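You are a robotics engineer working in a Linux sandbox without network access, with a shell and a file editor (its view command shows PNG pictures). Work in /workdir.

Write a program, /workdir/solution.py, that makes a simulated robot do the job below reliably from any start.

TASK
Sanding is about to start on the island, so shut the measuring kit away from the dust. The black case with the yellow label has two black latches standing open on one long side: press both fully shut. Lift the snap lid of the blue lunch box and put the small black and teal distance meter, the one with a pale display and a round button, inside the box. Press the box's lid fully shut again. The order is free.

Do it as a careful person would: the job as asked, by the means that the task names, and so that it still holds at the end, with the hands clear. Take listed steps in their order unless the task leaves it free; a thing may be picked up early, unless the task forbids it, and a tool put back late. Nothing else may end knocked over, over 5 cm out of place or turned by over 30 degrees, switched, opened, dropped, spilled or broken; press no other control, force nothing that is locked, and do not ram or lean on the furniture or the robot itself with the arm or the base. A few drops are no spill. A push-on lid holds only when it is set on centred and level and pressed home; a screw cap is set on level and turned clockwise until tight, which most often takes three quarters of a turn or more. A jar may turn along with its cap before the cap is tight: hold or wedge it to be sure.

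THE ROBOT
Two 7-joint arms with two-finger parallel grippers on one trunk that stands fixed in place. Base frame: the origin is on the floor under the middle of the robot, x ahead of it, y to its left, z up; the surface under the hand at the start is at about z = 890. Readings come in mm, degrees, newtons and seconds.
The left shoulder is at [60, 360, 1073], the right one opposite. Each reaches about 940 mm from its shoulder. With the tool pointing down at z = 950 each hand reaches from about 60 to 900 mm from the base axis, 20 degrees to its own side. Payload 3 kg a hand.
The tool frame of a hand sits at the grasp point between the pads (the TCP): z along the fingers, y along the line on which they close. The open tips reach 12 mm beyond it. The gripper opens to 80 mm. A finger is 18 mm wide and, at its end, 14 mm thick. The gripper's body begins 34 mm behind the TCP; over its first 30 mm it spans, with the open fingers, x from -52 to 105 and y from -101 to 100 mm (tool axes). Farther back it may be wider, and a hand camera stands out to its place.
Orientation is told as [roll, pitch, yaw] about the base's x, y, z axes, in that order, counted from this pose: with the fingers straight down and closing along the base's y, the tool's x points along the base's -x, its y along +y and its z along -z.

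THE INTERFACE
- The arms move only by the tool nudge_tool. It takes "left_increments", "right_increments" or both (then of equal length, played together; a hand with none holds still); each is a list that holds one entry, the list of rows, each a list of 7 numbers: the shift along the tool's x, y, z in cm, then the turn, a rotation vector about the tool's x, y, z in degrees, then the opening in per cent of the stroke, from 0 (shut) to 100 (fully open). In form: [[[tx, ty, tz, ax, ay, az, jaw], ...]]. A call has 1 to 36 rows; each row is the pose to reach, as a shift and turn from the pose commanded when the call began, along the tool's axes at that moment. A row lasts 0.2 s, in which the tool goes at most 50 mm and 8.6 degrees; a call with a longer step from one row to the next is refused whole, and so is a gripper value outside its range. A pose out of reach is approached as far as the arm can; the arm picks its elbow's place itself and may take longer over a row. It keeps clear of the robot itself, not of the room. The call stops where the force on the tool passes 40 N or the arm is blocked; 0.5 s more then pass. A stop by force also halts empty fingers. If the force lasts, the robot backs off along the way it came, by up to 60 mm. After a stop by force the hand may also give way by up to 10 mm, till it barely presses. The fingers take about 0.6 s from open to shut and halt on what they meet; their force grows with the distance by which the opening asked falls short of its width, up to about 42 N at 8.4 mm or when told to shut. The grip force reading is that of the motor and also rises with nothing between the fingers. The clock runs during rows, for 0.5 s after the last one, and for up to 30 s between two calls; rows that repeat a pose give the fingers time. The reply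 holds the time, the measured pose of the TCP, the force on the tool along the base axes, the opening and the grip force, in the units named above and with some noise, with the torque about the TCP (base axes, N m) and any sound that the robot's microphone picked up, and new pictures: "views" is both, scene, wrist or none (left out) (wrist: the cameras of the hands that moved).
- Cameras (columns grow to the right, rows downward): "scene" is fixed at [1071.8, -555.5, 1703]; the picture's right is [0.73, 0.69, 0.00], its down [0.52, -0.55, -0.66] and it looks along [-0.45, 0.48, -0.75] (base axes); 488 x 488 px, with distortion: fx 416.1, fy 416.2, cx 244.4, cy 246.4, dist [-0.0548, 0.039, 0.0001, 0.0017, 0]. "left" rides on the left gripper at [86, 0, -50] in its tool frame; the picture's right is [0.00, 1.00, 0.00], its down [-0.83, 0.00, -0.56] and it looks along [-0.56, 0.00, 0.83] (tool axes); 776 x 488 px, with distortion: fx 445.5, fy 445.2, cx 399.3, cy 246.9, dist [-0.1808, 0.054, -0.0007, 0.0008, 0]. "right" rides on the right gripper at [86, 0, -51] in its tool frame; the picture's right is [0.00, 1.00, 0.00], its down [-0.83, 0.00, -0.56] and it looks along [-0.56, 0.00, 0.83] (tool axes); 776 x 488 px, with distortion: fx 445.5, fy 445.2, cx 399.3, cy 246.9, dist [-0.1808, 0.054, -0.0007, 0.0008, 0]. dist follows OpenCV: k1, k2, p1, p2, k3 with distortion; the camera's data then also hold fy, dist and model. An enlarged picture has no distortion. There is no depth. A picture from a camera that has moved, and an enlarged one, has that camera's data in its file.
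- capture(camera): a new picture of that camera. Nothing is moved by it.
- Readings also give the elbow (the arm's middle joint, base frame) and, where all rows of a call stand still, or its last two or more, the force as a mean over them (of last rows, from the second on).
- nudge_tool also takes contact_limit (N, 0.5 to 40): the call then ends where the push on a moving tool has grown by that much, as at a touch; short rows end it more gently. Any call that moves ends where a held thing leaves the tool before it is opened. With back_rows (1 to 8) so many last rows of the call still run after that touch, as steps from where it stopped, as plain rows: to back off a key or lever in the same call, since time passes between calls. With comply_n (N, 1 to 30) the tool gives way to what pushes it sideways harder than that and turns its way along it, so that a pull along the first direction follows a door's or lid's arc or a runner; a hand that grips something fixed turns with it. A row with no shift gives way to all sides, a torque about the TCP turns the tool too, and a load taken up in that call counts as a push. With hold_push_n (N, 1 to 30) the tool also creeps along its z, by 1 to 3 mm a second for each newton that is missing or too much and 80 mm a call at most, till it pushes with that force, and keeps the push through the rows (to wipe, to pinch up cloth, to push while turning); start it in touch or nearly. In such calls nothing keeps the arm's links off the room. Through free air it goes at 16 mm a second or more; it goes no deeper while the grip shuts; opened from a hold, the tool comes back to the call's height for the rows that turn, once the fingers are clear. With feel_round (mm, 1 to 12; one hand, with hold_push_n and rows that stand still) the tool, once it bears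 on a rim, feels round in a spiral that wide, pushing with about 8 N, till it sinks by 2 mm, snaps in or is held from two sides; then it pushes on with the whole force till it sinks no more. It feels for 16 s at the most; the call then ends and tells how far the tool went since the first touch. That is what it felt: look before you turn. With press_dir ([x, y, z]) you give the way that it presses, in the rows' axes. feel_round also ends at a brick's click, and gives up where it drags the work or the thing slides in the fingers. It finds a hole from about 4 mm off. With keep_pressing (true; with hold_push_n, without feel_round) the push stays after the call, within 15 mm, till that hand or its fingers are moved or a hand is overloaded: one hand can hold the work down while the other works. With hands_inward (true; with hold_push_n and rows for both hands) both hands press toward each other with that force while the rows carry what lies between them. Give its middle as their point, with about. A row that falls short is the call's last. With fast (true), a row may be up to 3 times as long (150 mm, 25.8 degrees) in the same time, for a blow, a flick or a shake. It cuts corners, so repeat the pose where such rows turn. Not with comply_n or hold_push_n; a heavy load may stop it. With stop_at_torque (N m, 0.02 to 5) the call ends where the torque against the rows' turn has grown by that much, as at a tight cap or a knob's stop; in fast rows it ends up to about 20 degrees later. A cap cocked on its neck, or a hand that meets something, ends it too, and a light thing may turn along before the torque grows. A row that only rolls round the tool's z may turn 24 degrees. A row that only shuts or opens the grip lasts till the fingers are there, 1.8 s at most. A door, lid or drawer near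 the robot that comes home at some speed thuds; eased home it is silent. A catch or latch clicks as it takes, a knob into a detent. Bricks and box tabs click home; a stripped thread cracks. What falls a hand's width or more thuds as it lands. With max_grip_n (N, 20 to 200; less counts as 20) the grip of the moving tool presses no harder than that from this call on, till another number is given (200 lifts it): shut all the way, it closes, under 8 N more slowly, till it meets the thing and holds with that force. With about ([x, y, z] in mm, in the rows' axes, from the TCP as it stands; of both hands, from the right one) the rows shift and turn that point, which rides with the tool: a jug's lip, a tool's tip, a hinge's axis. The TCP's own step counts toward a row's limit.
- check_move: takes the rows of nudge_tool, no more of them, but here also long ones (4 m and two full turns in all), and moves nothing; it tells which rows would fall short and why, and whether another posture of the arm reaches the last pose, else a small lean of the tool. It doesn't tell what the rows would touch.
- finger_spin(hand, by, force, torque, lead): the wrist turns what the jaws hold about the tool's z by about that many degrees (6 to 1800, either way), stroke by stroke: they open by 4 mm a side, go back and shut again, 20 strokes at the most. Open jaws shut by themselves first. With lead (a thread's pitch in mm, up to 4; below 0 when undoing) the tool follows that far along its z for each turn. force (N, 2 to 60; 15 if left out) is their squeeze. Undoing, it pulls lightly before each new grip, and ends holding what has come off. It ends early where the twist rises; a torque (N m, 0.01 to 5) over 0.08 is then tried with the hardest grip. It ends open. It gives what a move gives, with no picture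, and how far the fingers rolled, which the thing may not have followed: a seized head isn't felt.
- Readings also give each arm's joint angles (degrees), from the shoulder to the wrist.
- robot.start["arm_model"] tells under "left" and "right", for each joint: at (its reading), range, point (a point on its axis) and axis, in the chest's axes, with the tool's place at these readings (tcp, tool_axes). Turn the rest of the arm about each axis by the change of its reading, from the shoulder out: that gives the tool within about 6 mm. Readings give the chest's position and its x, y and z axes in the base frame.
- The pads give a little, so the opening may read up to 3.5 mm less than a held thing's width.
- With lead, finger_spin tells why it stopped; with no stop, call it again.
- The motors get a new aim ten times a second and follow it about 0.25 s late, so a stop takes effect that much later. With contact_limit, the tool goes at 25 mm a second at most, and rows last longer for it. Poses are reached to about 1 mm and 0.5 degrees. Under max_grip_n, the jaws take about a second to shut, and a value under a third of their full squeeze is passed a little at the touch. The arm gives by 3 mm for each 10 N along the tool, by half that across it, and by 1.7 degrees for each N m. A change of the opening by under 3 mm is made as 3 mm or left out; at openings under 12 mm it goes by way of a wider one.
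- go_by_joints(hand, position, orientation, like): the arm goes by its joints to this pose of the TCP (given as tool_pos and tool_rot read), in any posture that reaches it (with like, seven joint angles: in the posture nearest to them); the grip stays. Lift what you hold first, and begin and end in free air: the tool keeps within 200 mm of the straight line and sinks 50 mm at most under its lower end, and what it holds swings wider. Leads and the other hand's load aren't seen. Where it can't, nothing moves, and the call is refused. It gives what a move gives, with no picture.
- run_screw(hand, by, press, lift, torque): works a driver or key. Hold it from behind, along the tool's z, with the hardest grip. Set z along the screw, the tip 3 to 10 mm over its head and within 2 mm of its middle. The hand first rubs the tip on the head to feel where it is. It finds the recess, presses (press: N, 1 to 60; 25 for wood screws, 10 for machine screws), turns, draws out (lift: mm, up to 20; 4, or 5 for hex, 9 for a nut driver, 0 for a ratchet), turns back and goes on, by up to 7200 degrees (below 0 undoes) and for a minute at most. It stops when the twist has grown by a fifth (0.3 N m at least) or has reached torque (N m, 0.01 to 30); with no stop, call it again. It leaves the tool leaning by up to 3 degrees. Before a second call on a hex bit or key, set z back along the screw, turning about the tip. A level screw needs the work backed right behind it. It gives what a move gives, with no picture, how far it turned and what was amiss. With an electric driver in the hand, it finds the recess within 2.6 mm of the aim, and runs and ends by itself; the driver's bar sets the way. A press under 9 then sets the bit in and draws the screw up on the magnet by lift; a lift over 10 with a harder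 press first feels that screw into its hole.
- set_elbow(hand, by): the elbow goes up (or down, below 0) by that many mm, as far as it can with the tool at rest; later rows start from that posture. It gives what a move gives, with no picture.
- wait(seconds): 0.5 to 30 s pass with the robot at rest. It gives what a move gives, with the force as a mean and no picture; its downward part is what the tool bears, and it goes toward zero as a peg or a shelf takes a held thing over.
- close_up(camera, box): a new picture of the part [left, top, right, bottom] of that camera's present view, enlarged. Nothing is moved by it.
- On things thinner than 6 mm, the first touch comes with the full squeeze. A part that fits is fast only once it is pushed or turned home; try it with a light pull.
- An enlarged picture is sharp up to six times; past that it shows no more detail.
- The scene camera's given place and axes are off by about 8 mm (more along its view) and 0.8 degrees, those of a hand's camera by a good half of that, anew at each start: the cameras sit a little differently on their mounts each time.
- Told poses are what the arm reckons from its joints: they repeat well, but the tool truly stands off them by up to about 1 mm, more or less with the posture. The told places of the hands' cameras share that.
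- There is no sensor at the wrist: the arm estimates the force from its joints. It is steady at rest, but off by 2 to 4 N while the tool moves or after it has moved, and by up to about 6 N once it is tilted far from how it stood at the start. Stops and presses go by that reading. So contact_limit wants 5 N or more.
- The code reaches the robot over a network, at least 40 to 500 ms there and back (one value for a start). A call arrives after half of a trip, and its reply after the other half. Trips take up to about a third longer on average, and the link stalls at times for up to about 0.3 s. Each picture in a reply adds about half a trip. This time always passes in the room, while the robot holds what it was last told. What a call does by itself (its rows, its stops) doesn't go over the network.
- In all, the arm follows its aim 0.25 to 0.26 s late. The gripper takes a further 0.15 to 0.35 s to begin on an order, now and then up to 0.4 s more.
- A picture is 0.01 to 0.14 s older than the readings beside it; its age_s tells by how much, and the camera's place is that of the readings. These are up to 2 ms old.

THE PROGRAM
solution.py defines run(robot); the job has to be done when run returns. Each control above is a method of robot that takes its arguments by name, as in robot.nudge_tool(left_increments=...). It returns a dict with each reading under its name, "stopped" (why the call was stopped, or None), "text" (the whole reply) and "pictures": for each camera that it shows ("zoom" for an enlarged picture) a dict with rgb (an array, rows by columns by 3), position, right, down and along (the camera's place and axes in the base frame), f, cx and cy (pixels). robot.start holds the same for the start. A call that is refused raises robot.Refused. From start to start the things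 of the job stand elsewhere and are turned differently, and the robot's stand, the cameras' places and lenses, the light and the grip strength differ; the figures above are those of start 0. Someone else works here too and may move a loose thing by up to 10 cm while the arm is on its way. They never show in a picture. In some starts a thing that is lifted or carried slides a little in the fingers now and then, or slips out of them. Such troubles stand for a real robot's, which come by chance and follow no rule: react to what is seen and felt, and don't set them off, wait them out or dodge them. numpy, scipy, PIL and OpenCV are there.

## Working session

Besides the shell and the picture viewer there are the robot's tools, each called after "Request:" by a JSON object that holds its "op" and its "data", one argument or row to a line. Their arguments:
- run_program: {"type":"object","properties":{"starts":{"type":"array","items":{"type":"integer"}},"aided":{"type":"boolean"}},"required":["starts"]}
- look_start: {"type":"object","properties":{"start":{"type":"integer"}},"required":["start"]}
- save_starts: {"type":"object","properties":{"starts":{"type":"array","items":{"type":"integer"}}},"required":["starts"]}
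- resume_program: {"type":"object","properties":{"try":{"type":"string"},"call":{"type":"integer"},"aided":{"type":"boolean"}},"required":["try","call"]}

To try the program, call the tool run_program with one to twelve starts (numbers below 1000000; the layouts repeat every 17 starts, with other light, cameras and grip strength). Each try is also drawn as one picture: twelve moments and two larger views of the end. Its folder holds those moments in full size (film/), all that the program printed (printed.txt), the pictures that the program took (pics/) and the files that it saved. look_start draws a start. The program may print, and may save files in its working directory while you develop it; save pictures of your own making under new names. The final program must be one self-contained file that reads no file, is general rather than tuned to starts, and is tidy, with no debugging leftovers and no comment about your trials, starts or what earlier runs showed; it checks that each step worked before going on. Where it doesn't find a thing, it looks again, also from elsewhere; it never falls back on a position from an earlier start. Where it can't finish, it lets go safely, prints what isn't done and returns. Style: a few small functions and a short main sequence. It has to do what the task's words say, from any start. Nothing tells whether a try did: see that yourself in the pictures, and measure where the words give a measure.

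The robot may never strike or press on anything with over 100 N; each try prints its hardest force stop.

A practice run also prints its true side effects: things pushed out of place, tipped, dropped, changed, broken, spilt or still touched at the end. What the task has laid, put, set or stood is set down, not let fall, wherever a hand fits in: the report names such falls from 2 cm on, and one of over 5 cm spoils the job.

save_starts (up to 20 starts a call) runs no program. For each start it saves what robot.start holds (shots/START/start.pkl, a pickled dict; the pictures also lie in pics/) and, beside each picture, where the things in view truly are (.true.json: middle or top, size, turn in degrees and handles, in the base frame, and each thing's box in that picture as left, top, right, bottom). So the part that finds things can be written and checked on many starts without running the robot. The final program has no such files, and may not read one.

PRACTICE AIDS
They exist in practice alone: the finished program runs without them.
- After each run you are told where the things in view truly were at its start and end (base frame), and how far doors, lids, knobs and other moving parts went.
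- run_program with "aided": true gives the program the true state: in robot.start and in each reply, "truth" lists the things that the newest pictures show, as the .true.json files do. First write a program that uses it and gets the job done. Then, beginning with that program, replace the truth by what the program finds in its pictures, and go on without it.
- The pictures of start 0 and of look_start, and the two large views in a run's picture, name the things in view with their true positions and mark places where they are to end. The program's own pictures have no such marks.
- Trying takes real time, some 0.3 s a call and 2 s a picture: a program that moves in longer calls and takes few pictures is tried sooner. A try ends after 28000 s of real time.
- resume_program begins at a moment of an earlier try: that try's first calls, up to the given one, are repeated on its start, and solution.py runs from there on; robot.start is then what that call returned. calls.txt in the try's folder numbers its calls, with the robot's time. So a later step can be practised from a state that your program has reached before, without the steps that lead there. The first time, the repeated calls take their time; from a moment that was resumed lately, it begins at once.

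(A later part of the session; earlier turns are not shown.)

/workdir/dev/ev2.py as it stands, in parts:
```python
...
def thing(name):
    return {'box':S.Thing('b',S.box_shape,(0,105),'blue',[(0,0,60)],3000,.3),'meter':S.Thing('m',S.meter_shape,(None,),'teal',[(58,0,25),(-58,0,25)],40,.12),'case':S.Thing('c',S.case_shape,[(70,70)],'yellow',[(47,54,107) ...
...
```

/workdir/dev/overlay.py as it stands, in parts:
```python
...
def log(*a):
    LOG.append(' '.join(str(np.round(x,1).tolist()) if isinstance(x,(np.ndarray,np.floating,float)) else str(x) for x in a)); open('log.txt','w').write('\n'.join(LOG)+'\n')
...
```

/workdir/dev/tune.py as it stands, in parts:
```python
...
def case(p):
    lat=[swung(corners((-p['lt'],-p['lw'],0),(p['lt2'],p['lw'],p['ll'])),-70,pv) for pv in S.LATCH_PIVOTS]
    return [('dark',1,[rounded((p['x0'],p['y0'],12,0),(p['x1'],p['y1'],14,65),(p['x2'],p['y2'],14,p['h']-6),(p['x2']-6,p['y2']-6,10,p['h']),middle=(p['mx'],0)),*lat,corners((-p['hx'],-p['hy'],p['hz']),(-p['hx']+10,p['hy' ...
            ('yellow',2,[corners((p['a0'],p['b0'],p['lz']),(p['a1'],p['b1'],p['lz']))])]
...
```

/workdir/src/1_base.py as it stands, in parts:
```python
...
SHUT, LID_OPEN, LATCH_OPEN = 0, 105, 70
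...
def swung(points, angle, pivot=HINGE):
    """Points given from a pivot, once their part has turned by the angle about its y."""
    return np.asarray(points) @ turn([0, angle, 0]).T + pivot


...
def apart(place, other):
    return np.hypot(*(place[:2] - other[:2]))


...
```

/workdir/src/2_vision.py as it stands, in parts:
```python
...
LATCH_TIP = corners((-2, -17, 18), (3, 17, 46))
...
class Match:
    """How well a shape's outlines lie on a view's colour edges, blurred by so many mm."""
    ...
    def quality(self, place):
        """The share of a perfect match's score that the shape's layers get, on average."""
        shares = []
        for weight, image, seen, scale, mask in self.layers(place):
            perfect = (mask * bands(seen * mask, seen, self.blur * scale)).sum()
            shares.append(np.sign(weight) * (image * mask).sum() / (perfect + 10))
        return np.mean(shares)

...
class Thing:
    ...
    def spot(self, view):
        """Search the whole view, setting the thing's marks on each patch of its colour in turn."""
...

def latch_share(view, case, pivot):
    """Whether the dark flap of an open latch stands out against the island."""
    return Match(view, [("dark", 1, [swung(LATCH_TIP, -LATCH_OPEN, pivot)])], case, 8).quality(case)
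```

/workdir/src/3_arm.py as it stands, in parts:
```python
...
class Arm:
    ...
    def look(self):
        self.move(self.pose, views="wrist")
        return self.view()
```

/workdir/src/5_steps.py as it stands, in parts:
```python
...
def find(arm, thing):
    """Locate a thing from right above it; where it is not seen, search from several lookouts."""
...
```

```bash
cd /workdir && cat src/3_arm.py src/4_plan.py
```

```text
# ---------------------------------------------------------------- moving

class Arm:
    """One arm with its hand camera. Poses are absolute; each call starts from the measured pose."""

    def __init__(self, robot, side):
        self.robot, self.side, self.reply = robot, side, robot.start
        self.jaw, self.load, self.clicked, self.mount_errors = 80.0, None, False, []

    def reading(self, name):
        return self.reply[f"{self.side}_{name}"]

    @property
    def pose(self):
        roll, pitch, yaw = self.reading("tool_rot")
        return np.r_[self.reading("tool_pos"), roll, pitch, wrap(yaw, MID_YAW[self.side])]

    def play(self, poses, **options):
        start, axes = self.pose, tool_axes(self.pose)
        turns = Rotation.from_matrix(axes.T @ tool_axes(poses)).as_rotvec(degrees=True)
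        rows = np.c_[(poses[:, :3] - start[:3]) @ axes / 10, turns, np.full(len(poses), self.jaw / 0.8)]
        self.reply = self.robot.nudge_tool(**{f"{self.side}_increments": [rows.tolist()]}, **options)
        self.clicked |= "click" in self.reply["text"]

    def move(self, *way, step=40, **options):
        """Go along the poses; False if the robot stopped before the end."""
        while len(way):
            poses = in_steps([self.pose, *way], step)
            self.play(poses[:36], **options)
            if self.reply["stopped"]:
                return False
            way = poses[36:]
        return True

    def set_jaw(self, opening):
        """Open or shut the fingers and give the width that they come to."""
        self.jaw = opening
        self.move(self.pose)
        return self.reading("gripper_width")

    def view(self):
        """The last picture, corrected for the camera's seat and with the hand masked out."""
        view, pose, width = View(self.reply["pictures"][self.side]), self.pose, self.reading("gripper_width")
        error = mount_error(view, pose) if width > 79 else None
        if error is not None:
            self.mount_errors.append(error)
        if self.mount_errors:
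            view.position += tool_axes(pose) @ np.median(self.mount_errors, axis=0)
        parts = [finger(-1, width), finger(1, width)] + ([] if self.load is None else [self.load])
        hidden = view.outline([pose[:3] + part @ tool_axes(pose).T for part in parts])
        view.seen *= 1 - cv2.dilate(hidden, np.ones((25, 25), np.uint8))
        return view

    def look(self):
        self.move(self.pose, views="wrist")
        return self.view()


# ---------------------------------------------------------------- planning

HAND = np.vstack([lattice((-25, -101, -110), (25, 101, -34), 17), lattice((-53, -17, -95), (105, 17, -51), 17),
                  lattice((-47, -47, -250), (47, 47, -110), 32)])
BOX_GRASP, METER_GRASP = ((0, 0, BOX_TOP), 80), ((-18, 0, METER_TOP), 0)


def block(place, low, high, angle=0, pivot=(0, 0, 0)):
    return to_base(place, pivot), turn([0, angle, place[2]]), low, high


def box_blocks(place, lid=SHUT):
    return [block(place, (-72, -104, 0), (72, 104, 44)), block(place, (-142, -104, 0), (0, 104, 31), lid, HINGE)]


def meter_blocks(place, margin=0):
    return [block(place, (-63 - margin, -27 - margin, 0), (63 + margin, 27 + margin, 40))]


def case_blocks(place):
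    return [block(place, (3, -134, 0), (212, 134, 110)), block(place, (-45, -100, 20), (3, 100, 65))]


def filled(blocks):
    return np.vstack([origin + lattice(low, high, 25) @ axes.T for origin, axes, low, high in blocks])


def gap(points, blocks):
    """The least distance of the points from the blocks."""
    own = [((points - origin) @ axes, low, high) for origin, axes, low, high in blocks]
    return min((np.linalg.norm(spots - np.clip(spots, low, high), axis=-1).min() for spots, low, high in own), default=np.inf)


def overreach(side, poses):
    """By how much each pose is too far for the wrist (mm), and twisted too far for it (degrees)."""
    along = tool_axes(poses)[..., 2]
    flange = poses[..., :3] - 207 * along - SHOULDER[side]
    height = np.sum(flange * along, -1)
    sideways = np.linalg.norm(flange - along * height[..., None], axis=-1)
    twist = poses[..., 5] - np.degrees(np.arctan2(flange[..., 1], flange[..., 0])) - MID_YAW[side]
    return np.hypot(height, sideways - 88) - WRIST_REACH, np.abs(twist) - WRIST_TWIST


def within_reach(side, poses):
    """The poses, drawn in toward the shoulder as far as they must be."""
    poses = np.array(poses)
    inward = SHOULDER[side][:2] - poses[..., :2]
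    inward /= np.linalg.norm(inward, axis=-1, keepdims=True)
    for _ in range(4):
        poses[..., :2] += inward * np.maximum(overreach(side, poses)[0], 0)[..., None]
    return poses


def ascent(side, pose):
    """The way from a pose up to cruising height."""
    return within_reach(side, in_steps([pose, raised(pose, max(0, CRUISE - pose[2]))], 30))


def hand_points(poses, jaw=80, load=None):
    own = np.vstack([HAND, finger(-1, jaw), finger(1, jaw)] + ([] if load is None else [load]))
    return poses[:, None, :3] + own @ tool_axes(poses).transpose(0, 2, 1)


def feasible(side, poses, blocks, margin=0, **hand):
    """Whether the arm reaches the poses and keeps clear of the blocks, from above and back."""
    poses = np.array(poses)
    too_far, twisted = overreach(side, poses)
    if too_far.max() > -margin or twisted.max() > 0:
        return False
    return gap(hand_points(np.vstack([poses, ascent(side, poses[0]), ascent(side, poses[-1])]), **hand), blocks) > 8 + margin


def azimuth(side, point):
    return np.degrees(np.arctan2(point[1] - SHOULDER[side][1], point[0] - SHOULDER[side][0]))


def right_yaw(yaw):
    return wrap(yaw, MID_YAW["right"])


def lip_pose(box, sense, lid=SHUT, out=15):
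    """The pads beside the two ends of the lip, so far out from it. The sense picks the camera's side."""
    lean = lid - np.interp(lid, [5, 65], [20, 98])
    angles = [0, sense * lean, right_yaw(box[2] + 90 - 90 * sense)]
    return pose_at(to_base(box, swung([-144 - out, 0, 6], lid)), angles, [-6 * sense, 0, 9])


def lifting_way(box, sense):
    """The held lip's arc, till the lid is past its balance."""
    return [lip_pose(box, sense, lid, 0) for lid in range(0, 83, 2)]


def shutting_way(box, sense):
    """With the lid's edge between the open fingers, one pulls it over its balance and one lets it down."""
    angles = [-35 * sense, 0, right_yaw(box[2] + 90 * sense)]

    def pose(lid, spot, pad):
        return pose_at(to_base(box, swung(spot, lid)), angles, [0, 40 * pad * sense, -2])

    astride = pose(LID_OPEN, [-135, 0, 40], -1)
    return [shifted(astride, -45 * tool_axes(astride)[:, 2]), astride,
            *(pose(lid, [-135, 0, 28], -1) for lid in range(LID_OPEN, 62, -3)),
            *(pose(lid, [-146, 0, 0], 1) for lid in range(43, 9, -3)), pose(10, [-171, 0, 0], 1)]


def box_pose(box, sense, spot):
    """The upright hand at a spot of the box, its fingers closing across the box."""
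    return np.r_[to_base(box, spot), 0, 0, right_yaw(box[2] + 90 * sense)]


def grip_pose(meter, sense, offset):
    return np.r_[to_base(meter, [offset, 0, GRIP_HEIGHT]), 0, 0, right_yaw(meter[2] + 90 - 90 * sense)]


def slide_pose(place, spot, pitch, yaw):
    """The fingertips on a spot of a thing's top."""
    return pose_at(to_base(place, spot), [0, pitch, yaw], [9 * (pitch < 0), 0, 12])


def latch_pose(case, pivot, yaw, angle=100, out=25):
    """The shut fingertips on the arc of a latch's outer face, so far out from it."""
    spot = swung([0, 0, 31], -angle, pivot) - [out, 0, 0]
    return pose_at(to_base(case, spot), [0, -30, wrap(case[2] + yaw, MID_YAW["left"])], [-9, 0, 12])


def lifting_senses(box, blocks, margin=0):
    return [sense for sense in (1, -1) if feasible("right", [lip_pose(box, sense), *lifting_way(box, sense)[::4]], blocks, margin)]


def filling_senses(box, blocks, margin=0):
    """The ways round in which the hand can both lay the meter in and shut the lid."""
    senses = sorted((1, -1), key=lambda sense: abs(right_yaw(box[2] + 90 * sense) - MID_YAW["right"]))
    return [sense for sense in senses
            if feasible("right", [box_pose(box, sense, [-6, y, GRIP_HEIGHT]) for y in (-15, 15)], blocks, margin)
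            and feasible("right", shutting_way(box, sense)[::3], blocks, margin)]


def grips(meter, blocks, margin=0):
    senses = sorted((1, -1), key=lambda sense: abs(grip_pose(meter, sense, 0)[5] - MID_YAW["right"]))
    return [(sense, offset) for offset in (0, -15, 15, -30, 30) for sense in senses
            if feasible("right", [grip_pose(meter, sense, offset)], blocks, margin)]


def box_suits(box, case, margin):
    """Whether the box can be opened, filled and shut at this place."""
    return (lifting_senses(box, case, margin) and filling_senses(box, case, margin)
            and gap(filled(box_blocks(box, 50) + box_blocks(box, LID_OPEN)), case) > 3 + margin)


def meter_suits(meter, box, case, margin):
    """Whether the meter is out of the way of the lid's lifting, and can then be gripped."""
    opened = box_blocks(box, LID_OPEN)
    return (gap(filled(meter_blocks(meter)), opened) > 3 + margin and grips(meter, opened + case, margin)
            and lifting_senses(box, meter_blocks(meter, margin) + case))


def slide_leans(place, shift, spot, jaw, blocks):
    """The pitches and yaws at which the hand can slide a thing by that spot of its top."""
    leans = ((pitch, azimuth("right", place) + yaw) for yaw in (0, 30, -30, 60, -60, 90, -90, 120, 150, 180) for pitch in (-25, 0))
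    return (lean for lean in leans
            if feasible("right", [slide_pose(place + share * shift, spot, *lean) for share in np.linspace(0, 1, 5)], blocks, jaw=jaw))


def swept(blocks, shift):
    """Points of the blocks along a straight slide, but for its very beginning."""
    return filled(blocks) + np.linspace(15 / max(np.linalg.norm(shift), 15), 1, 8)[:, None, None] * shift


def shifts(place, suits, margin, grasp, outline, blocks):
    """The slides that bring a thing to a place that suits, shortest first; no slide if it suits where it is."""
    if suits(place, margin):
        yield np.zeros(3)
    for shift in sorted(lattice((-210, -210, 0), (210, 210, 0), 15), key=np.linalg.norm)[1:]:
        x, y, _ = place + shift
        if (min(place[0], 585) <= x <= max(place[0], 805) and y >= min(place[1], -420) and gap(swept(outline, shift), blocks) > 0
                and suits(place + shift, margin + 8) and any(slide_leans(place, shift, *grasp, blocks))):
            yield shift


def plan_slides(box, lid, meter, case):
    """How far to slide the meter, and then the box, so that the hand can work on both; None if it can't."""
    standing, slack = box_blocks(box, lid), 5 if lid == SHUT else 0
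    box_shifts = shifts(box, lambda place, margin: box_suits(place, case, margin), slack, BOX_GRASP, standing, case)
    for box_shift in itertools.islice(box_shifts, 0, 100, 10):
        track = swept(standing, box_shift)

        def suits(place, margin):
            return gap(track, meter_blocks(place)) > margin and meter_suits(place, box + box_shift, case, margin)

        for meter_shift in shifts(meter, suits, slack, METER_GRASP, meter_blocks(meter), standing + case):
            return meter_shift, box_shift
    return None


def low_way(start, goal, blocks, load):
    """The shortest level way past the blocks with one corner at most, or None."""
    vias = [np.r_[spot, 0, 0, yaw] for spot in lattice((580, -480, goal[2]), (800, 120, goal[2]), 55) for yaw in (start[5], goal[5])]
    for via in [goal] + sorted(vias, key=lambda via: apart(start, via) + apart(via, goal)):
        way = in_steps([start, via, goal], 20)
        if np.max(overreach("right", way)) <= 0 and gap(hand_points(way, 55, load), blocks) > 8:
            return way
    return None
```

```bash
cd /workdir && cat src/5_steps.py; cat dev/overlay.py dev/build.sh dev/show.sh
```

```text
# ---------------------------------------------------------------- the steps

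class Bench:
    """The two arms and what is known of the three things."""

    def __init__(self, robot):
        self.left, self.right = Arm(robot, "left"), Arm(robot, "right")
        self.box = Thing("lunch box", box_shape, (SHUT, LID_OPEN), "blue", [(0, 0, 60), (80, 0, 60)], 3000, 0.3)
        self.meter = Thing("distance meter", meter_shape, (None,), "teal", [(58, 0, 25), (-58, 0, 25)], 40, 0.12)
        self.case = Thing("case", case_shape, (None,), "yellow", [(47, 54, 107)], 600, 0.25)
        self.box_shift = np.zeros(3)
        self.case.spot(self.left.view())
        view = self.right.view()
        self.box.spot(view)
        self.meter.spot(view)


def travel(arm, goal):
    """Rise, cross over everything and come down to the goal, the last part by feel; False at a touch."""
    goal = within_reach(arm.side, goal)
    up, down = ascent(arm.side, arm.pose), np.vstack([ascent(arm.side, goal)[::-1], goal])
    high = down[:, 2] > TABLE + 150
    across = within_reach(arm.side, in_steps([up[-1], down[0]], 40))
    return arm.move(*up, *across, *down[high]) and arm.move(*down[~high], contact_limit=TOUCH)


def viewpoint(arm, thing, attempt):
    """A pose whose camera looks down on the thing; it varies with the attempt."""
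    place, toward = thing.place, azimuth(arm.side, thing.place)
    if thing.shape is box_shape:
        yaw = wrap(2 * place[2] + 180, 2 * toward + 40) / 2
        aside = 69 * np.sign(wrap(yaw - toward)) * (-1) ** (attempt // 2)
        behind = [-170, aside, 0]
    elif thing.shape is case_shape:
        yaw, behind = wrap(place[2], MID_YAW[arm.side]), [-100, 40 * (0, 1, -1)[attempt % 3], 0]
    else:
        yaw, behind = toward + (0, 90, -60)[attempt // 2 % 3], [-110, 0, 0]
    camera = np.r_[place[:2], CRUISE + 50] + turn([0, 0, yaw]) @ behind
    return pose_at(camera, [0, 0, yaw], [86, 0, -50])


def find(arm, thing):
    """Locate a thing from right above it; where it is not seen, search from several lookouts."""
    outward = np.sign(SHOULDER[arm.side][1])
    lookouts = itertools.cycle([(560, 220), (560, 0), (430, 150), (560, 430), (680, 250), (430, 400)])
    seen = thing.place is not None
    for attempt in range(12):
        expected = thing.place if seen else None
        if seen:
            travel(arm, viewpoint(arm, thing, attempt))
        else:
            x, y = next(lookouts)
            travel(arm, np.array([x, outward * y, TABLE + 340, 0, 0, 0]))
        seen = thing.spot(arm.look())
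        if seen and expected is not None and apart(expected, thing.place) < 25:
            return
    raise Unfinished(f"the {thing.name} was not found")


def close_in(arm, thing, aim, heights):
    """Come down over aim(place), looking from each height; False if the thing has been moved."""
    arm.jaw = 80
    for index, height in enumerate(heights):
        pose = within_reach(arm.side, raised(aim(thing.place), height))
        arrived = arm.move(pose, contact_limit=TOUCH) if index else travel(arm, pose)
        if not (arrived and thing.confirm(arm.look())):
            return False
    return True


def slide(bench, thing, shift):
    """Slide the shut box or the meter by the fingertips on its top."""
    arm, blocks = bench.right, case_blocks(bench.case.place)
    spot, jaw = BOX_GRASP if thing is bench.box else METER_GRASP
    if thing is bench.meter:
        blocks += box_blocks(bench.box.place, bench.box.state)
    lean = next(slide_leans(thing.place, shift, spot, jaw, blocks), None)
    if lean is None:
        raise Unfinished(f"the hand has no room to slide the {thing.name}")
    if not close_in(arm, thing, lambda place: slide_pose(place, spot, *lean), (110, 50)):
        return
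    arm.set_jaw(jaw)
    touch = slide_pose(thing.place, spot, *lean)
    arm.move(raised(touch, 10), contact_limit=TOUCH) and arm.move(raised(touch, -10), step=2, contact_limit=6)
    if abs(arm.pose[2] - touch[2]) < 7:
        down = tool_axes(arm.pose).T @ [0, 0, -1]
        arm.move(shifted(arm.pose, shift * (1 + 4 / np.linalg.norm(shift))), step=6, hold_push_n=6, press_dir=down.tolist())
        thing.place = thing.place + shift
        bench.box_shift += shift * (thing is bench.box)
    arm.move(raised(arm.pose, 40))
    arm.set_jaw(80)


def make_room(bench):
    """Slide the meter or the box to where the hand can work on both; False if neither has to move."""
    box = bench.box
    plan = plan_slides(box.place, box.state, bench.meter.place, case_blocks(bench.case.place))
    if box.state == LID_OPEN and (plan is None or plan[1].any()):
        shut_lid(bench)
    elif plan is None:
        raise Unfinished("the hand has no room to work on the lunch box and the distance meter")
    elif plan[0].any():
        slide(bench, bench.meter, plan[0])
    elif plan[1].any():
        slide(bench, box, plan[1])
    else:
        return False
    return True


def lift_lid(bench):
    """Take the lip by its two ends and swing the lid over its balance."""
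    arm, box = bench.right, bench.box
    sense = lifting_senses(box.place, case_blocks(bench.case.place) + meter_blocks(bench.meter.place))[0]
    if not close_in(arm, box, lambda place: lip_pose(place, sense), (80, 0)):
        return
    arm.move(lip_pose(box.place, sense), lip_pose(box.place, sense, out=-3), step=3, contact_limit=TOUCH)
    if arm.set_jaw(LIP_WIDTH - 2) > LIP_WIDTH - 1:
        box.place[:2] = to_base(box.place, [3, 0, 0])[:2]
        arm.move(*lifting_way(box.place, sense))
    arm.set_jaw(80)
    arm.move(shifted(arm.pose, -30 * tool_axes(arm.pose)[:, 2]), step=10)


def set_down(arm, pose):
    """Lower the meter by feel and let go, unless it meets something well above the pose."""
    arm.move(raised(pose, 8), contact_limit=TOUCH) and arm.move(raised(pose, -6), step=2, contact_limit=6)
    if arm.pose[2] > pose[2] + 25 and arm.reading("gripper_width") > 20:
        return False
    arm.set_jaw(66)
    arm.load = None
    arm.move(raised(arm.pose, 45), step=10)
    return True


def carry(bench, goal):
    """Take the meter to the goal, low over the island where there is a way."""
    arm = bench.right
    blocks = box_blocks(bench.box.place, LID_OPEN) + case_blocks(bench.case.place)
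    lifted = within_reach("right", np.r_[arm.pose[:2], goal[2], arm.pose[3:]])
    way = low_way(lifted, goal, blocks, arm.load)
    return travel(arm, goal) if way is None else arm.move(lifted, *way, step=20)


def put_meter_in(bench):
    arm, box, meter, case = bench.right, bench.box, bench.meter, case_blocks(bench.case.place)
    sense, offset = grips(meter.place, box_blocks(box.place, LID_OPEN) + case)[0]
    facing = filling_senses(box.place, case)[0]
    if not close_in(arm, meter, lambda place: grip_pose(place, sense, offset), (100, 38)):
        return
    grip = grip_pose(meter.place, sense, offset)
    if not arm.move(raised(grip, 30), grip, contact_limit=TOUCH) or arm.set_jaw(0) < 25:
        arm.set_jaw(80)
        return
    arm.load = (filled(meter_blocks(meter.place)) - grip[:3]) @ tool_axes(grip)
    aside = facing * sense * offset / 2
    if carry(bench, box_pose(box.place, facing, [-25, aside, GRIP_HEIGHT + 60])):
        box.confirm(arm.look())
        arm.move(box_pose(box.place, facing, [-6, aside, GRIP_HEIGHT + 55]), contact_limit=TOUCH)
        if set_down(arm, box_pose(box.place, facing, [-6, aside, GRIP_HEIGHT + BOX_FLOOR])):
            meter.place = np.r_[arm.pose[:2], box.place[2] + 90]
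    if arm.load is not None and arm.reading("gripper_width") > 20:
        carry(bench, raised(grip, 60))
        set_down(arm, grip)
    arm.load = None
    arm.set_jaw(80)


def shut_lid(bench):
    """Ease the open lid down and press it home; True if it clicked and lies flat."""
    arm, box, case = bench.right, bench.box, case_blocks(bench.case.place)
    senses = filling_senses(box.place, case)
    if not senses:
        raise Unfinished("the hand cannot get at the lunch box's lid")
    if box.state == LID_OPEN:
        arm.clicked, arm.jaw = False, 80
        outside, astride, *way, free = shutting_way(box.place, senses[0])
        if not (travel(arm, outside) and arm.move(astride, contact_limit=TOUCH) and arm.move(*way) and arm.move(free, step=2)):
            return False
        find(arm, box)
    press = box_pose(box.place, senses[0], [-45, 0, BOX_TOP + 12])
    arm.jaw = 0
    if box.state != SHUT or not travel(arm, raised(press, 20)):
        return False
    touched = not arm.move(raised(press, -10), step=2, contact_limit=15)
    flat = touched and arm.pose[2] < press[2] + 2.5
    arm.move(raised(press, 40))
    arm.set_jaw(80)
    return flat and arm.clicked


def press_latch(bench, pivot):
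    """Swing a latch up and push it on, little by little, till it clicks."""
    arm, case = bench.left, bench.case
    blocks = box_blocks(bench.box.place, bench.box.state) if bench.box.place is not None else []
    yaws = [yaw for yaw in (0, -20, 20, -35, 35)
            if feasible("left", [latch_pose(case.place, pivot, yaw), latch_pose(case.place, pivot, yaw, SHUT, 0)], blocks, jaw=0)]
    if not yaws:
        raise Unfinished("the hand cannot get at a latch of the case")
    if not close_in(arm, case, lambda place: latch_pose(place, pivot, yaws[0]), (160, 80)):
        return False
    arm.set_jaw(0)
    arm.clicked = False
    if arm.move(latch_pose(case.place, pivot, yaws[0]), contact_limit=TOUCH):
        arm.move(*(latch_pose(case.place, pivot, yaws[0], angle, 0) for angle in range(100, 19, -10)), step=5)
        for out in range(6, -11, -2):
            if arm.clicked or not arm.move(latch_pose(case.place, pivot, yaws[0], SHUT, out), step=2):
                break
        arm.move(latch_pose(case.place, pivot, yaws[0], SHUT, 40), step=15)
    arm.set_jaw(80)
    return arm.clicked


# ---------------------------------------------------------------- the job

def stow_meter(bench):
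    for _ in range(12):
        find(bench.right, bench.box)
        find(bench.right, bench.meter)
        if np.all(np.abs(to_own(bench.box.place, [*bench.meter.place[:2], 0])[:2]) < (50, 85)):
            return
        if not make_room(bench):
            (put_meter_in if bench.box.state == LID_OPEN else lift_lid)(bench)
    raise Unfinished("the distance meter is not in the lunch box")


def shut_box(bench):
    for _ in range(4):
        shut = shut_lid(bench)
        find(bench.right, bench.box)
        if shut and bench.box.state == SHUT:
            return
    raise Unfinished("the lunch box's lid is not pressed shut")


def return_box(bench):
    """Undo the sliding of the box, where it went far."""
    for _ in range(3):
        if np.linalg.norm(bench.box_shift) < 25:
            return
        slide(bench, bench.box, -bench.box_shift)
        find(bench.right, bench.box)
    raise Unfinished("the lunch box is not back in its place")


def shut_latches(bench):
    find(bench.left, bench.case)
    for index, pivot in enumerate(LATCH_PIVOTS):
        clicked = False
        for _ in range(4):
            clicked |= press_latch(bench, pivot)
            find(bench.left, bench.case)
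            if clicked and bench.case.state[index] == SHUT:
                break
        else:
            print(f"Not done: the case's {('left', 'right')[index]} latch is not shut")


def pack_box(bench):
    find(bench.left, bench.case)
    travel(bench.left, PARK["left"])
    stow_meter(bench)
    shut_box(bench)
    return_box(bench)


def run(robot):
    bench = Bench(robot)
    for part, arm in ((pack_box, bench.right), (shut_latches, bench.left)):
        try:
            part(bench)
        except (Unfinished, robot.Refused) as trouble:
            print(f"Not done ({part.__name__.replace('_', ' ')}): {trouble}")
        arm.set_jaw(80)
        travel(arm, PARK[arm.side])


# ======== dev overlay
import pickle, time
LOG=[]; TRUTH={}; DUMP=[0]
def log(*a):
    LOG.append(' '.join(str(np.round(x,1).tolist()) if isinstance(x,(np.ndarray,np.floating,float)) else str(x) for x in a)); open('log.txt','w').write('\n'.join(LOG)+'\n')
def note(r):
    for t in r.get('truth',[]): TRUTH[t['name']]=t
def true_places():
    T=TRUTH; out={}
    if 'lunch box' in T: t=T['lunch box']; out['box']=np.array([*t['centre'][:2],wrap(t['yaw']+90)])
    if 'lunch box lid' in T: out['lid']=T['lunch box lid']['now']
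    if 'distance meter' in T: t=T['distance meter']; out['meter']=np.array([*t['centre'][:2],t['yaw']]); out['meter_z']=t['centre'][2]; out['meter_tilt']=t['tilt']
    for n,s in(('laser case left latch',1),('laser case right latch',-1)):
        if n in T:
            t=T[n]; a=-np.array(t['axis']); yaw=np.degrees(np.arctan2(a[1],a[0]))-90
            out['case']=np.r_[(np.array(t['pivot'])-s*81*a)[:2],yaw]; out['latch%d'%s]=t['now']
    return out
_play=Arm.play
def play(self,poses,**kw):
    _play(self,poses,**kw); L=self.reply; note(L)
    heard=[l for l in L['text'].split('\n') if 'heard' in l or 'reach' in l or 'left the' in l]
    log('t',L['clock'],self.side[0],'n',len(poses),'aim',poses[-1],'err',(self.pose-poses[-1])[:3],'F',self.reading('wrist_force'),'w',self.reading('gripper_width'),self.reading('finger_force'),'J7',self.reading('joint angles')[6],{k:v for k,v in kw.items() if k!='press_dir'} or '',(L['stopped'] or '')[:110],heard or '')
Arm.play=play
_view=Arm.view
TAG=['']
def view(self):
    v=_view(self); DUMP[0]+=1; note(self.reply)
    p=dict(self.reply['pictures'][self.side]); p['rgb']=cv2.imencode('.png',np.ascontiguousarray(p['rgb'][...,::-1]).astype(np.uint8))[1]
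    pickle.dump(dict(picture=p,pose=self.pose,width=self.reading('gripper_width'),load=self.load,truth=true_places(),side=self.side,tag=TAG[0],errors=list(self.mount_errors),pad=PAD_CORNER),open('v%03d.pkl'%DUMP[0],'wb'))
    log('   view',DUMP[0],TAG[0],{k:np.round(x,1).tolist() for k,x in true_places().items()})
    return v
Arm.view=view
def _err(thing):
    k={'lunch box':'box','distance meter':'meter','case':'case'}[thing.name]; t=true_places().get(k)
    if t is None or thing.place is None: return ''
    return np.r_[to_own(t,[*thing.place[:2],0])[:2],wrap(thing.place[2]-t[2])]
FITS=[]
_fit=Thing.fit
def fit(self,*a):
    r=_fit(self,*a); FITS.append(r); return r
Thing.fit=fit
def _seeing(name):
    f=getattr(Thing,name)
    def g(self,view):
        FITS.clear(); ok=f(self,view); best=sorted(FITS,key=lambda r:-r[0])[:4]
        log('   *',name,'v%d'%DUMP[0],self.name,ok,self.place if self.place is not None else None,self.state,'ERR',_err(self),[(round(float(r[0]),1),round(float(r[1]),2),r[3]) for r in best]); return ok
    setattr(Thing,name,g)
_seeing('spot'); _seeing('confirm')
def _traced(name):
    f=globals()[name]
    def g(*a,**k):
        old=TAG[0]; TAG[0]=(old+'/' if name in('find','close_in') else '')+name
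        if name not in('find','close_in'): log('>>',name,[np.round(x,1).tolist() if isinstance(x,np.ndarray) else x.name for x in a if isinstance(x,(np.ndarray,Thing))])
        try: r=f(*a,**k)
        finally: TAG[0]=old
        if name!='find' and r is not None and not(name=='close_in' and r): log('<<',name,r)
        return r
    globals()[name]=g
for _n in('find','close_in','slide','lift_lid','put_meter_in','shut_lid','press_latch','return_box'): _traced(_n)
#!/bin/bash
cd /workdir; cat src/*.py "$@" > solution.py; python -c "import ast;ast.parse(open('solution.py').read())" && wc -l solution.py
#!/bin/bash
# short log: steps, fits, stops, sounds
for d in "$@"; do echo "=== $d"; grep -E '^>>|^<<|\* |stopped|heard|reach' $d/log.txt | sed -E 's/stopped in row [0-9]+ \([a-z]+ hand\): the force on the tool changed by as much as was asked.*lies on[^[]*/TOUCH /; s/ err \[[^]]*\]//; s/ J7 [-0-9.]+//; s/distance meter/meter/; s/lunch box/box/' | cut -c1-${W:-190}; done
```

```bash
cd /workdir && python - <<'E'
import re
def sub(f,a,b):
    s=open(f).read(); assert s.count(a)==1,(f,a,s.count(a)); open(f,'w').write(s.replace(a,b))
sub('src/5_steps.py','3000, 0.3)','3000, 0.55)')
sub('src/5_steps.py','40, 0.12)','40, 0.24)')
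sub('src/5_steps.py','600, 0.25)','600, 0.45)')
sub('src/2_vision.py','''def latch_share(view, case, pivot):
    """Whether the dark flap of an open latch stands out against the island."""
    return Match(view, [("dark", 1, [swung(LATCH_TIP, -LATCH_OPEN, pivot)])], case, 8).quality(case)
''','''def latch_share(view, case, pivot):
    """How clearly the dark flap of an open latch stands out against the island."""
    return Match(view, [("dark", 1, [swung(LATCH_TIP, -LATCH_OPEN, pivot)])], case, 8).quality(case)
''')
sub('src/5_steps.py','''        seen = thing.spot(arm.look())
        if seen and expected is not None and apart(expected, thing.place) < 25:
            return
''','''        view = arm.look()
        seen = thing.spot(view)
        if seen and expected is not None and apart(expected, thing.place) < 25:
            return view
''')
sub('src/5_steps.py','''            find(bench.left, bench.case)
            if clicked and bench.case.state[index] == SHUT:
''','''            view = find(bench.left, bench.case)
            if clicked and latch_share(view, bench.case.place, pivot) < 0.12:
''')
sub('src/5_steps.py','(160, 80)):','(160,)):')
E
cat >> dev/overlay.py <<'E'
_ls=latch_share
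def latch_share(*a):
    r=_ls(*a); log('   * latch_share',round(float(r),2)); return r
E
dev/build.sh dev/overlay.py
```

```text
915 solution.py
```

Request:
{"op": "run_program", "data": {
  "starts": [0,1,4],
  "aided": true
}}

```text
start 0: the program ran to its end; ended at 235 s after 95 calls; force stops 0; side effects: lunch box was pushed out of place; lunch box lid is still touched; picture: runs/014_start0/film.png
truly, at the start (base frame, mm): laser case left latch middle [723.0, 221.0, 942.0], turned to 70.0 degrees (shut 0.0, open 70.0); laser case right latch middle [723.0, 59.0, 942.0], turned to 70.0 degrees (shut 0.0, open 70.0); lunch box lid middle [770.0, -325.0, 957.0], turned to -0.0 degrees (shut 0.0, open 105.0); distance meter middle [685.0, -104.0, 906.0], turned 66.0 degrees; lunch box middle [773.0, -325.0, 911.0], turned -88.0 degrees; laser case lid middle [850.0, 140.0, 986.0], turned to -0.0 degrees (shut 0.0, open 105.0); laser case middle [836.0, 140.0, 922.0], turned -90.0 degrees
truly, at the end (base frame, mm): laser case left latch middle [743.0, 221.0, 956.0], turned to 0.0 degrees (shut 0.0, open 70.0); laser case right latch middle [743.0, 59.0, 956.0], turned to 0.1 degrees (shut 0.0, open 70.0); lunch box lid middle [500.0, -402.0, 1205.0], turned to 105.0 degrees (shut 0.0, open 105.0); distance meter middle [503.0, -337.0, 1047.0], turned -5.0 degrees; lunch box middle [502.0, -363.0, 1068.0], turned 175.0 degrees; distance meter measure button middle [534.0, -328.0, 1064.0], slid to -0.0 (shut 0.0, open 4.0)
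truly, parts that move: laser case left latch turns from 0 (shut) to 70 (open) degrees: 70 at the start, 0 to 70 on the way, 0 at the end; laser case right latch turns from 0 (shut) to 70 (open) degrees: 70 at the start, 0.1 to 70 on the way, 0.1 at the end; lunch box lid turns from 0 (shut) to 105 (open) degrees: -0 at the start, -0 to 105 on the way, 105 at the end; laser case lid turns from 0 (shut) to 105 (open) degrees: -0 at the start, -0 to -0 on the way, -0 at the end; distance meter measure button slides from 0 (shut) to 4 (open) mm: -0 at the start, -0 to -0 on the way, -0 at the end; third gable blank hole mark slides from 0 (shut) to 9 (open) mm: 0 at the start, 0 to 0 on the way, 0 at the end; first island cupboard left door turns from 0 (shut) to 88 (open) degrees: 0 at the start, 0 to 0 on the way, 0 at the end; second gable blank hole mark slides from 0 (shut) to 9 (open) mm: 0 at the start, 0 to 0 on the way, 0 at the end
Not done (pack box): the lunch box was not found

start 1: the program ran to its end; ended at 231 s after 99 calls; force stops 0; side effects: lunch box was pushed out of place; lunch box lid is still touched; picture: runs/014_start1/film.png
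truly, at the start (base frame, mm): laser case left latch middle [673.0, 221.0, 942.0], turned to 70.0 degrees (shut 0.0, open 70.0); laser case right latch middle [673.0, 59.0, 942.0], turned to 70.0 degrees (shut 0.0, open 70.0); lunch box lid middle [699.0, -318.0, 957.0], turned to -0.0 degrees (shut 0.0, open 105.0); distance meter middle [623.0, -119.0, 906.0], turned 110.0 degrees; lunch box middle [699.0, -320.0, 911.0], turned 170.0 degrees; distance meter measure button middle [613.0, -91.0, 926.0], slid to -0.0 (shut 0.0, open 4.0); laser case lid middle [800.0, 140.0, 986.0], turned to -0.0 degrees (shut 0.0, open 105.0); laser case middle [786.0, 140.0, 922.0], turned -90.0 degrees
truly, at the end (base frame, mm): laser case left latch middle [693.0, 221.0, 956.0], turned to 0.0 degrees (shut 0.0, open 70.0); laser case right latch middle [693.0, 59.0, 956.0], turned to 0.1 degrees (shut 0.0, open 70.0); lunch box lid middle [500.0, -401.0, 1206.0], turned to 105.0 degrees (shut 0.0, open 105.0); distance meter middle [498.0, -341.0, 1046.0], turned -1.0 degrees; lunch box middle [501.0, -366.0, 1067.0], turned 179.0 degrees; distance meter measure button middle [529.0, -329.0, 1062.0], slid to -0.0 (shut 0.0, open 4.0)
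truly, parts that move: laser case left latch turns from 0 (shut) to 70 (open) degrees: 70 at the start, 0 to 70 on the way, 0 at the end; laser case right latch turns from 0 (shut) to 70 (open) degrees: 70 at the start, 0.1 to 70 on the way, 0.1 at the end; lunch box lid turns from 0 (shut) to 105 (open) degrees: -0 at the start, -0 to 105 on the way, 105 at the end; distance meter measure button slides from 0 (shut) to 4 (open) mm: -0 at the start, -0 to -0 on the way, -0 at the end; laser case lid turns from 0 (shut) to 105 (open) degrees: -0 at the start, -0 to -0 on the way, -0 at the end; third gable blank hole mark slides from 0 (shut) to 9 (open) mm: 0 at the start, 0 to 0 on the way, 0 at the end; first island cupboard left door turns from 0 (shut) to 88 (open) degrees: 0 at the start, 0 to 0 on the way, 0 at the end; second gable blank hole mark slides from 0 (shut) to 9 (open) mm: 0 at the start, 0 to 0 on the way, 0 at the end
Not done (pack box): the lunch box was not found

start 4: the program ran to its end; ended at 270 s after 110 calls; force stops 0; side effects: lunch box was pushed out of place; lunch box lid is still touched; distance meter does not stay where it was left; picture: runs/014_start4/film.png
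truly, at the start (base frame, mm): laser case left latch middle [673.0, 171.0, 942.0], turned to 70.0 degrees (shut 0.0, open 70.0); laser case right latch middle [673.0, 9.0, 942.0], turned to 70.0 degrees (shut 0.0, open 70.0); lunch box lid middle [658.0, -357.0, 957.0], turned to -0.0 degrees (shut 0.0, open 105.0); distance meter middle [763.0, -171.0, 906.0], turned -11.0 degrees; lunch box middle [661.0, -357.0, 911.0], turned -87.0 degrees; laser case lid middle [800.0, 90.0, 986.0], turned to -0.0 degrees (shut 0.0, open 105.0)
truly, at the end (base frame, mm): laser case left latch middle [693.0, 171.0, 956.0], turned to 0.0 degrees (shut 0.0, open 70.0); laser case right latch middle [693.0, 9.0, 956.0], turned to 0.1 degrees (shut 0.0, open 70.0); lunch box lid middle [506.0, -399.0, 1201.0], turned to 105.0 degrees (shut 0.0, open 105.0); distance meter middle [509.0, -325.0, 1047.0], turned -1.0 degrees; lunch box middle [507.0, -352.0, 1066.0], turned 179.0 degrees
truly, parts that move: laser case left latch turns from 0 (shut) to 70 (open) degrees: 70 at the start, 0 to 70 on the way, 0 at the end; laser case right latch turns from 0 (shut) to 70 (open) degrees: 70 at the start, 0.1 to 70 on the way, 0.1 at the end; lunch box lid turns from 0 (shut) to 105 (open) degrees: -0 at the start, -0 to 105 on the way, 105 at the end; laser case lid turns from 0 (shut) to 105 (open) degrees: -0 at the start, -0 to -0 on the way, -0 at the end; distance meter measure button slides from 0 (shut) to 4 (open) mm: -0 at the start, -0 to -0 on the way, -0 at the end; third gable blank hole mark slides from 0 (shut) to 9 (open) mm: 0 at the start, 0 to 0 on the way, 0 at the end; first island cupboard left door turns from 0 (shut) to 88 (open) degrees: 0 at the start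, 0 to 0 on the way, 0 at the end; yellow tape measure hook slides from 0 (shut) to 75 (open) mm: -0 at the start, -0 to -0 on the way, -0 at the end
Not done (pack box): the lunch box was not found
```

```bash
cd /workdir && sed -n '/>> put_meter_in/,/>> press_latch/p' runs/014_start0/log.txt | cut -c1-260 | head -60
```

```text
>> put_meter_in []
t 61.6 r n 11 aim [685.1, -105.4, 1062.4, 0.0, 0.0, 65.7] err [-0.4, 0.4, 0.3] F [-1.4, 1.4, 0.6] w 79.8 0.1 J7 -40.9   
t 64.3 r n 2 aim [685.1, -105.4, 1014.0, 0.0, 0.0, 65.7] err [0.6, -0.1, -0.2] F [1.8, 0.3, 1.2] w 79.8 0.1 J7 -40.7 {'contact_limit': 10}  
t 65.1 r n 1 aim [685.7, -105.5, 1013.8, 0.1, -0.1, 65.7] err [-0.1, 0.0, 0.1] F [1.8, 0.4, 1.2] w 79.8 0.1 J7 -40.7 {'views': 'wrist'}  
   view 10 put_meter_in/close_in {'box': [780.0, -325.0, 2.0], 'lid': 105.0, 'meter': [685.0, -104.0, 66.0], 'meter_z': 906.0, 'meter_tilt': 0, 'case': [742.0, 140.0, 0.0], 'latch1': 70.0, 'latch-1': 70.0}
   * confirm v10 distance meter True [684.9, -104.5, 65.6] None ERR [-0.5, -0.1, -0.4] [(2.9, 0.49, None)]
t 68.5 r n 2 aim [684.9, -104.5, 952.0, 0.0, 0.0, 65.6] err [0.2, -0.4, -0.8] F [-1.4, 0.1, 1.2] w 79.8 0.1 J7 -39.6 {'contact_limit': 10}  
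t 69.4 r n 1 aim [685.1, -104.9, 951.2, -0.3, 0.1, 65.7] err [0.1, -0.1, 0.1] F [-1.1, 0.1, 1.4] w 79.8 0.0 J7 -39.7 {'views': 'wrist'}  
   view 11 put_meter_in/close_in {'box': [780.0, -325.0, 2.0], 'lid': 105.0, 'meter': [685.0, -104.0, 66.0], 'meter_z': 906.0, 'meter_tilt': 0, 'case': [742.0, 140.0, 0.0], 'latch1': 70.0, 'latch-1': 70.0}
   * confirm v11 distance meter True [685.6, -103.3, 65.3] None ERR [0.8, -0.2, -0.7] [(1.2, 0.55, None)]
t 71.8 r n 2 aim [685.6, -103.3, 914.0, 0.0, 0.0, 65.3] err [-0.2, -0.4, 0.8] F [-1.6, 1.4, 0.8] w 79.8 0.1 J7 -38.6 {'contact_limit': 10}  
t 73.7 r n 1 aim [685.4, -103.7, 914.8, 0.1, 0.3, 64.9] err [0.0, 0.0, 0.1] F [-1.4, 1.6, 0.7] w 54.8 42.1 J7 -38.5   
t 77.6 r n 16 aim [756.6, -324.7, 974.0, 0.0, 0.0, 91.5] err [0.9, -0.3, -1.6] F [-0.3, 1.0, -1.4] w 54.8 42.1 J7 -85.3   
t 78.5 r n 1 aim [757.5, -325.0, 972.4, 0.1, -0.2, 91.5] err [0.0, 0.3, 0.4] F [-0.5, 1.3, -0.8] w 54.8 41.6 J7 -85.3 {'views': 'wrist'}  
   view 12 put_meter_in {'box': [780.0, -325.0, 2.0], 'lid': 105.0, 'meter': [758.0, -325.0, 92.0], 'meter_z': 964.0, 'meter_tilt': 1, 'case': [742.0, 140.0, 0.0], 'latch1': 70.0, 'latch-1': 70.0}
   * confirm v12 lunch box False [781.6, -324.1, 1.5] 105 ERR [1.6, 0.9, -0.5] [(0.2, 0.52, 105)]
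t 80.1 r n 1 aim [775.6, -324.2, 969.0, 0.0, 0.0, 91.5] err [-0.9, 0.2, -0.3] F [0.4, 2.9, -0.6] w 54.8 42.1 J7 -85.0 {'contact_limit': 10}  
t 82.5 r n 2 aim [775.6, -324.2, 926.0, 0.0, 0.0, 91.5] err [0.3, 0.2, 0.2] F [0.3, 0.7, -0.2] w 54.8 41.9 J7 -84.7 {'contact_limit': 10}  
t 84.9 r n 8 aim [775.6, -324.2, 912.0, 0.0, 0.0, 91.5] err [0.0, -0.1, 6.6] F [-0.6, 0.0, -1.0] w 54.8 42.1 J7 -85.0 {'contact_limit': 6} stopped in row 8 (right hand): the force on the tool changed by as much as was asked; the commanded pose now l 
t 86.0 r n 1 aim [775.6, -324.3, 918.6, 0.1, 0.2, 91.9] err [0.0, 0.0, -0.1] F [-0.7, 0.9, -1.0] w 65.8 0.1 J7 -85.3   
t 87.7 r n 5 aim [775.6, -324.3, 963.5, 0.4, -0.2, 91.9] err [-0.1, 0.4, -0.6] F [0.3, 0.9, -0.4] w 65.8 0.0 J7 -85.5   
t 88.9 r n 1 aim [775.5, -323.9, 962.9, 0.4, -0.2, 91.9] err [0.2, 0.4, 0.8] F [0.5, 0.7, -0.4] w 79.8 0.0 J7 -85.5   
t 91.8 r n 11 aim [714.8, -409.8, 1135.0, 0.0, 0.0, 91.5] err [-1.2, -0.4, -0.5] F [-1.4, 1.8, 0.7] w 79.8 0.2 J7 -93.9   
t 92.7 r n 1 aim [713.6, -410.2, 1134.5, 0.0, 0.1, 91.3] err [0.1, 0.0, 0.2] F [-1.5, 1.8, 0.6] w 79.8 0.1 J7 -93.9 {'views': 'wrist'}  
   view 13 /find {'box': [780.0, -325.0, 2.0], 'lid': 105.0, 'meter': [776.0, -325.0, 92.0], 'meter_z': 910.0, 'meter_tilt': 0, 'case': [742.0, 140.0, 0.0], 'latch1': 70.0, 'latch-1': 70.0}
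   * spot v13 lunch box True [781.6, -324.3, 361.5] 105 ERR [1.6, 0.7, -0.5] [(40.1, 0.77, 105), (40.0, 0.77, 105), (18.3, 0.45, 0), (18.3, 0.44, 0)]
t 98.3 r n 15 aim [751.5, -325.1, 1135.0, 0.0, 0.0, 2.9] err [0.4, -0.1, 0.3] F [0.1, -0.1, 1.5] w 79.8 0.0 J7 0.1   
t 99.2 r n 1 aim [751.9, -325.2, 1135.3, 0.0, -0.2, 3.1] err [0.0, -0.1, -0.1] F [0.1, -0.2, 1.5] w 79.8 0.0 J7 0.0 {'views': 'wrist'}  
   view 14 /find {'box': [780.0, -325.0, 2.0], 'lid': 105.0, 'meter': [776.0, -325.0, 92.0], 'meter_z': 910.0, 'meter_tilt': 0, 'case': [742.0, 140.0, 0.0], 'latch1': 70.0, 'latch-1': 70.0}
   * spot v14 distance meter True [778.2, -326.4, 92.6] None ERR [-1.4, -2.1, 0.6] [(4.6, 0.36, None), (4.6, 0.36, None), (4.6, 0.37, None)]
>> shut_lid []
t 105.1 r n 22 aim [868.7, -322.0, 1066.3, -35.0, 0.0, 91.5] err [-0.2, -0.1, 0.4] F [-1.8, 0.5, 1.3] w 79.8 0.0 J7 -79.5   
t 107.5 r n 2 aim [894.5, -321.3, 1029.5, -35.0, 0.0, 91.5] err [-0.2, 0.1, 0.5] F [-1.2, 0.1, 2.9] w 79.8 0.0 J7 -79.3 {'contact_limit': 10}  
t 113.6 r n 27 aim [742.7, -325.3, 980.7, -35.0, 0.0, 91.5] err [0.1, -0.8, -1.3] F [-0.3, 0.9, 1.8] w 80.0 0.4 J7 -72.1   
t 116.9 r n 13 aim [718.1, -325.9, 985.0, -35.0, 0.0, 91.5] err [0.5, -0.9, -0.4] F [1.5, 0.6, 1.6] w 79.8 0.0 J7 -72.6   
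t 120.1 r n 13 aim [714.8, -410.1, 1135.0, 0.0, 0.0, 91.5] err [0.6, 0.7, -0.5] F [1.0, 1.1, -3.5] w 79.8 0.0 J7 -92.5   
t 121.0 r n 1 aim [715.4, -409.4, 1134.5, 0.0, 0.1, 91.5] err [-0.1, -0.3, 0.1] F [0.7, 0.7, -3.6] w 79.8 0.0 J7 -92.5 {'views': 'wrist'}  
   view 15 shut_lid/find {'box': [674.0, -413.0, -12.0], 'lid': 105.0, 'meter': [648.0, -413.0, 78.0], 'meter_z': 932.0, 'meter_tilt': 36, 'case': [742.0, 140.0, 0.0], 'latch1': 70.0, 'latch-1': 70.0}
   * spot v15 lunch box False [781.6, -324.3, 361.5] 105 ERR [86.8, 109.2, 13.5] [(3.0, 0.24, 105), (3.0, 0.24, 105), (1.6, 0.16, 0), (1.6, 0.16, 0)]
t 125.7 r n 16 aim [560.0, -220.0, 1230.0, 0.0, 0.0, 0.0] err [0.9, 1.0, 0.5] F [0.1, 1.1, -3.2] w 79.8 0.0 J7 13.6   
t 126.5 r n 1 aim [560.9, -219.0, 1230.5, -0.3, 0.5, 0.0] err [0.1, 0.0, -0.1] F [0.1, 1.1, -3.1] w 79.8 0.1 J7 13.6 {'views': 'wrist'}  
   view 16 shut_lid/find {'box': [560.0, -188.0, -102.0], 'lid': 105.0, 'meter': [560.0, -162.0, -12.0], 'meter_z': 1026.0, 'meter_tilt': 39, 'case': [742.0, 140.0, 0.0], 'latch1': 70.0, 'latch-1': 70.0}
   * spot v16 lunch box False [781.6, -324.3, 361.5] 105 ERR [87.2, 245.0, 103.5] [(7.2, 0.19, 0), (6.5, 0.1, 105), (5.6, 0.11, 0), (3.3, 0.05, 105)]
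t 130.1 r n 9 aim [560.0, -0.0, 1230.0, 0.0, 0.0, 0.0] err [1.1, 0.2, 0.5] F [0.2, 0.3, -4.8] w 79.8 0.1 J7 40.4   
t 130.9 r n 1 aim [561.1, 0.2, 1230.5, -0.3, -0.2, -0.2] err [0.0, 0.0, 0.3] F [0.2, 0.4, -4.9] w 79.8 0.0 J7 40.4 {'views': 'wrist'}  
   view 17 shut_lid/find {'box': [560.0, 22.0, -102.0], 'lid': 105.0, 'meter': [561.0, 46.0, -12.0], 'meter_z': 1026.0, 'meter_tilt': 41, 'case': [742.0, 140.0, 0.0], 'latch1': 70.0, 'latch-1': 70.0}
   * spot v17 lunch box False [781.6, -324.3, 361.5] 105 ERR [292.6, 288.7, 103.5] [(6.9, 0.11, 105), (6.2, 0.12, 0), (0.0, 0.0, 0), (0.0, 0.0, 105)]
t 134.1 r n 8 aim [430.0, -150.0, 1230.0, 0.0, 0.0, 0.0] err [-0.4, -0.2, -1.0] F [-0.7, 1.8, -3.0] w 80.0 0.3 J7 20.6   
t 135.0 r n 1 aim [429.6, -150.2, 1229.0, 0.2, -0.1, -0.2] err [0.1, -0.1, -0.2] F [-0.7, 1.6, -2.9] w 79.8 0.3 J7 20.6 {'views': 'wrist'}  
   view 18 shut_lid/find {'box': [433.0, -99.0, -101.0], 'lid': 105.0, 'meter': [433.0, -72.0, -11.0], 'meter_z': 1028.0, 'meter_tilt': 32, 'case': [742.0, 140.0, 0.0], 'latch1': 70.0, 'latch-1': 70.0}
   * spot v18 lunch box False [781.6, -324.3, 361.5] 105 ERR [154.6, 385.1, 102.5] [(6.9, 0.11, 105), (3.9, 0.07, 105), (3.1, 0.06, 0), (0.2, 0.01, 0)]
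t 138.8 r n 11 aim [560.0, -430.0, 1230.0, 0.0, 0.0, 0.0] err [1.4, 1.0, -1.6] F [-1.1, 1.0, -2.6] w 80.0 0.2 J7 -8.1   
t 139.7 r n 1 aim [561.4, -429.0, 1228.4, 0.1, 0.2, 0.0] err [-0.1, -0.2, -0.7] F [-0.9, 1.8, -1.9] w 80.0 0.5 J7 -8.1 {'views': 'wrist'}  
   view 19 shut_lid/find {'box': [573.0, -329.0, -100.0], 'lid': 105.0, 'meter': [574.0, -298.0, -10.0], 'meter_z': 1044.0, 'meter_tilt': 17, 'case': [742.0, 140.0, 0.0], 'latch1': 70.0, 'latch-1': 70.0}
   * spot v19 lunch box False [781.6, -324.3, 361.5] 105 ERR [-40.9, 204.6, 101.5] [(9.6, 0.14, 105), (9.3, 0.16, 105), (7.6, 0.19, 0), (5.1, 0.14, 0)]
t 143.1 r n 9 aim [680.0, -250.0, 1230.0, 0.0, 0.0, 0.0] err [-0.7, 0.5, 1.5] F [-0.8, 0.7, -3.3] w 79.8 0.2 J7 11.5   
t 143.9 r n 1 aim [679.3, -249.5, 1231.5, -0.1, -0.1, 0.2] err [0.0, -0.3, 0.0] F [-0.6, 0.4, -3.3] w 79.8 0.1 J7 11.5 {'views': 'wrist'}  
   view 20 shut_lid/find {'box': [680.0, -221.0, -99.0], 'lid': 105.0, 'meter': [680.0, -196.0, -9.0], 'meter_z': 1028.0, 'meter_tilt': 39, 'case': [742.0, 140.0, 0.0], 'latch1': 70.0, 'latch-1': 70.0}
   * spot v20 lunch box False [781.6, -324.3, 361.5] 105 ERR [86.1, 116.5, 100.5] [(8.1, 0.23, 0), (7.4, 0.11, 105), (6.2, 0.12, 105), (4.8, 0.1, 0)]
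t 148.0 r n 11 aim [430.0, -400.0, 1230.0, 0.0, 0.0, 0.0] err [-0.4, 0.0, -1.1] F [0.0, 1.7, -3.3] w 80.0 0.4 J7 -7.3   
```

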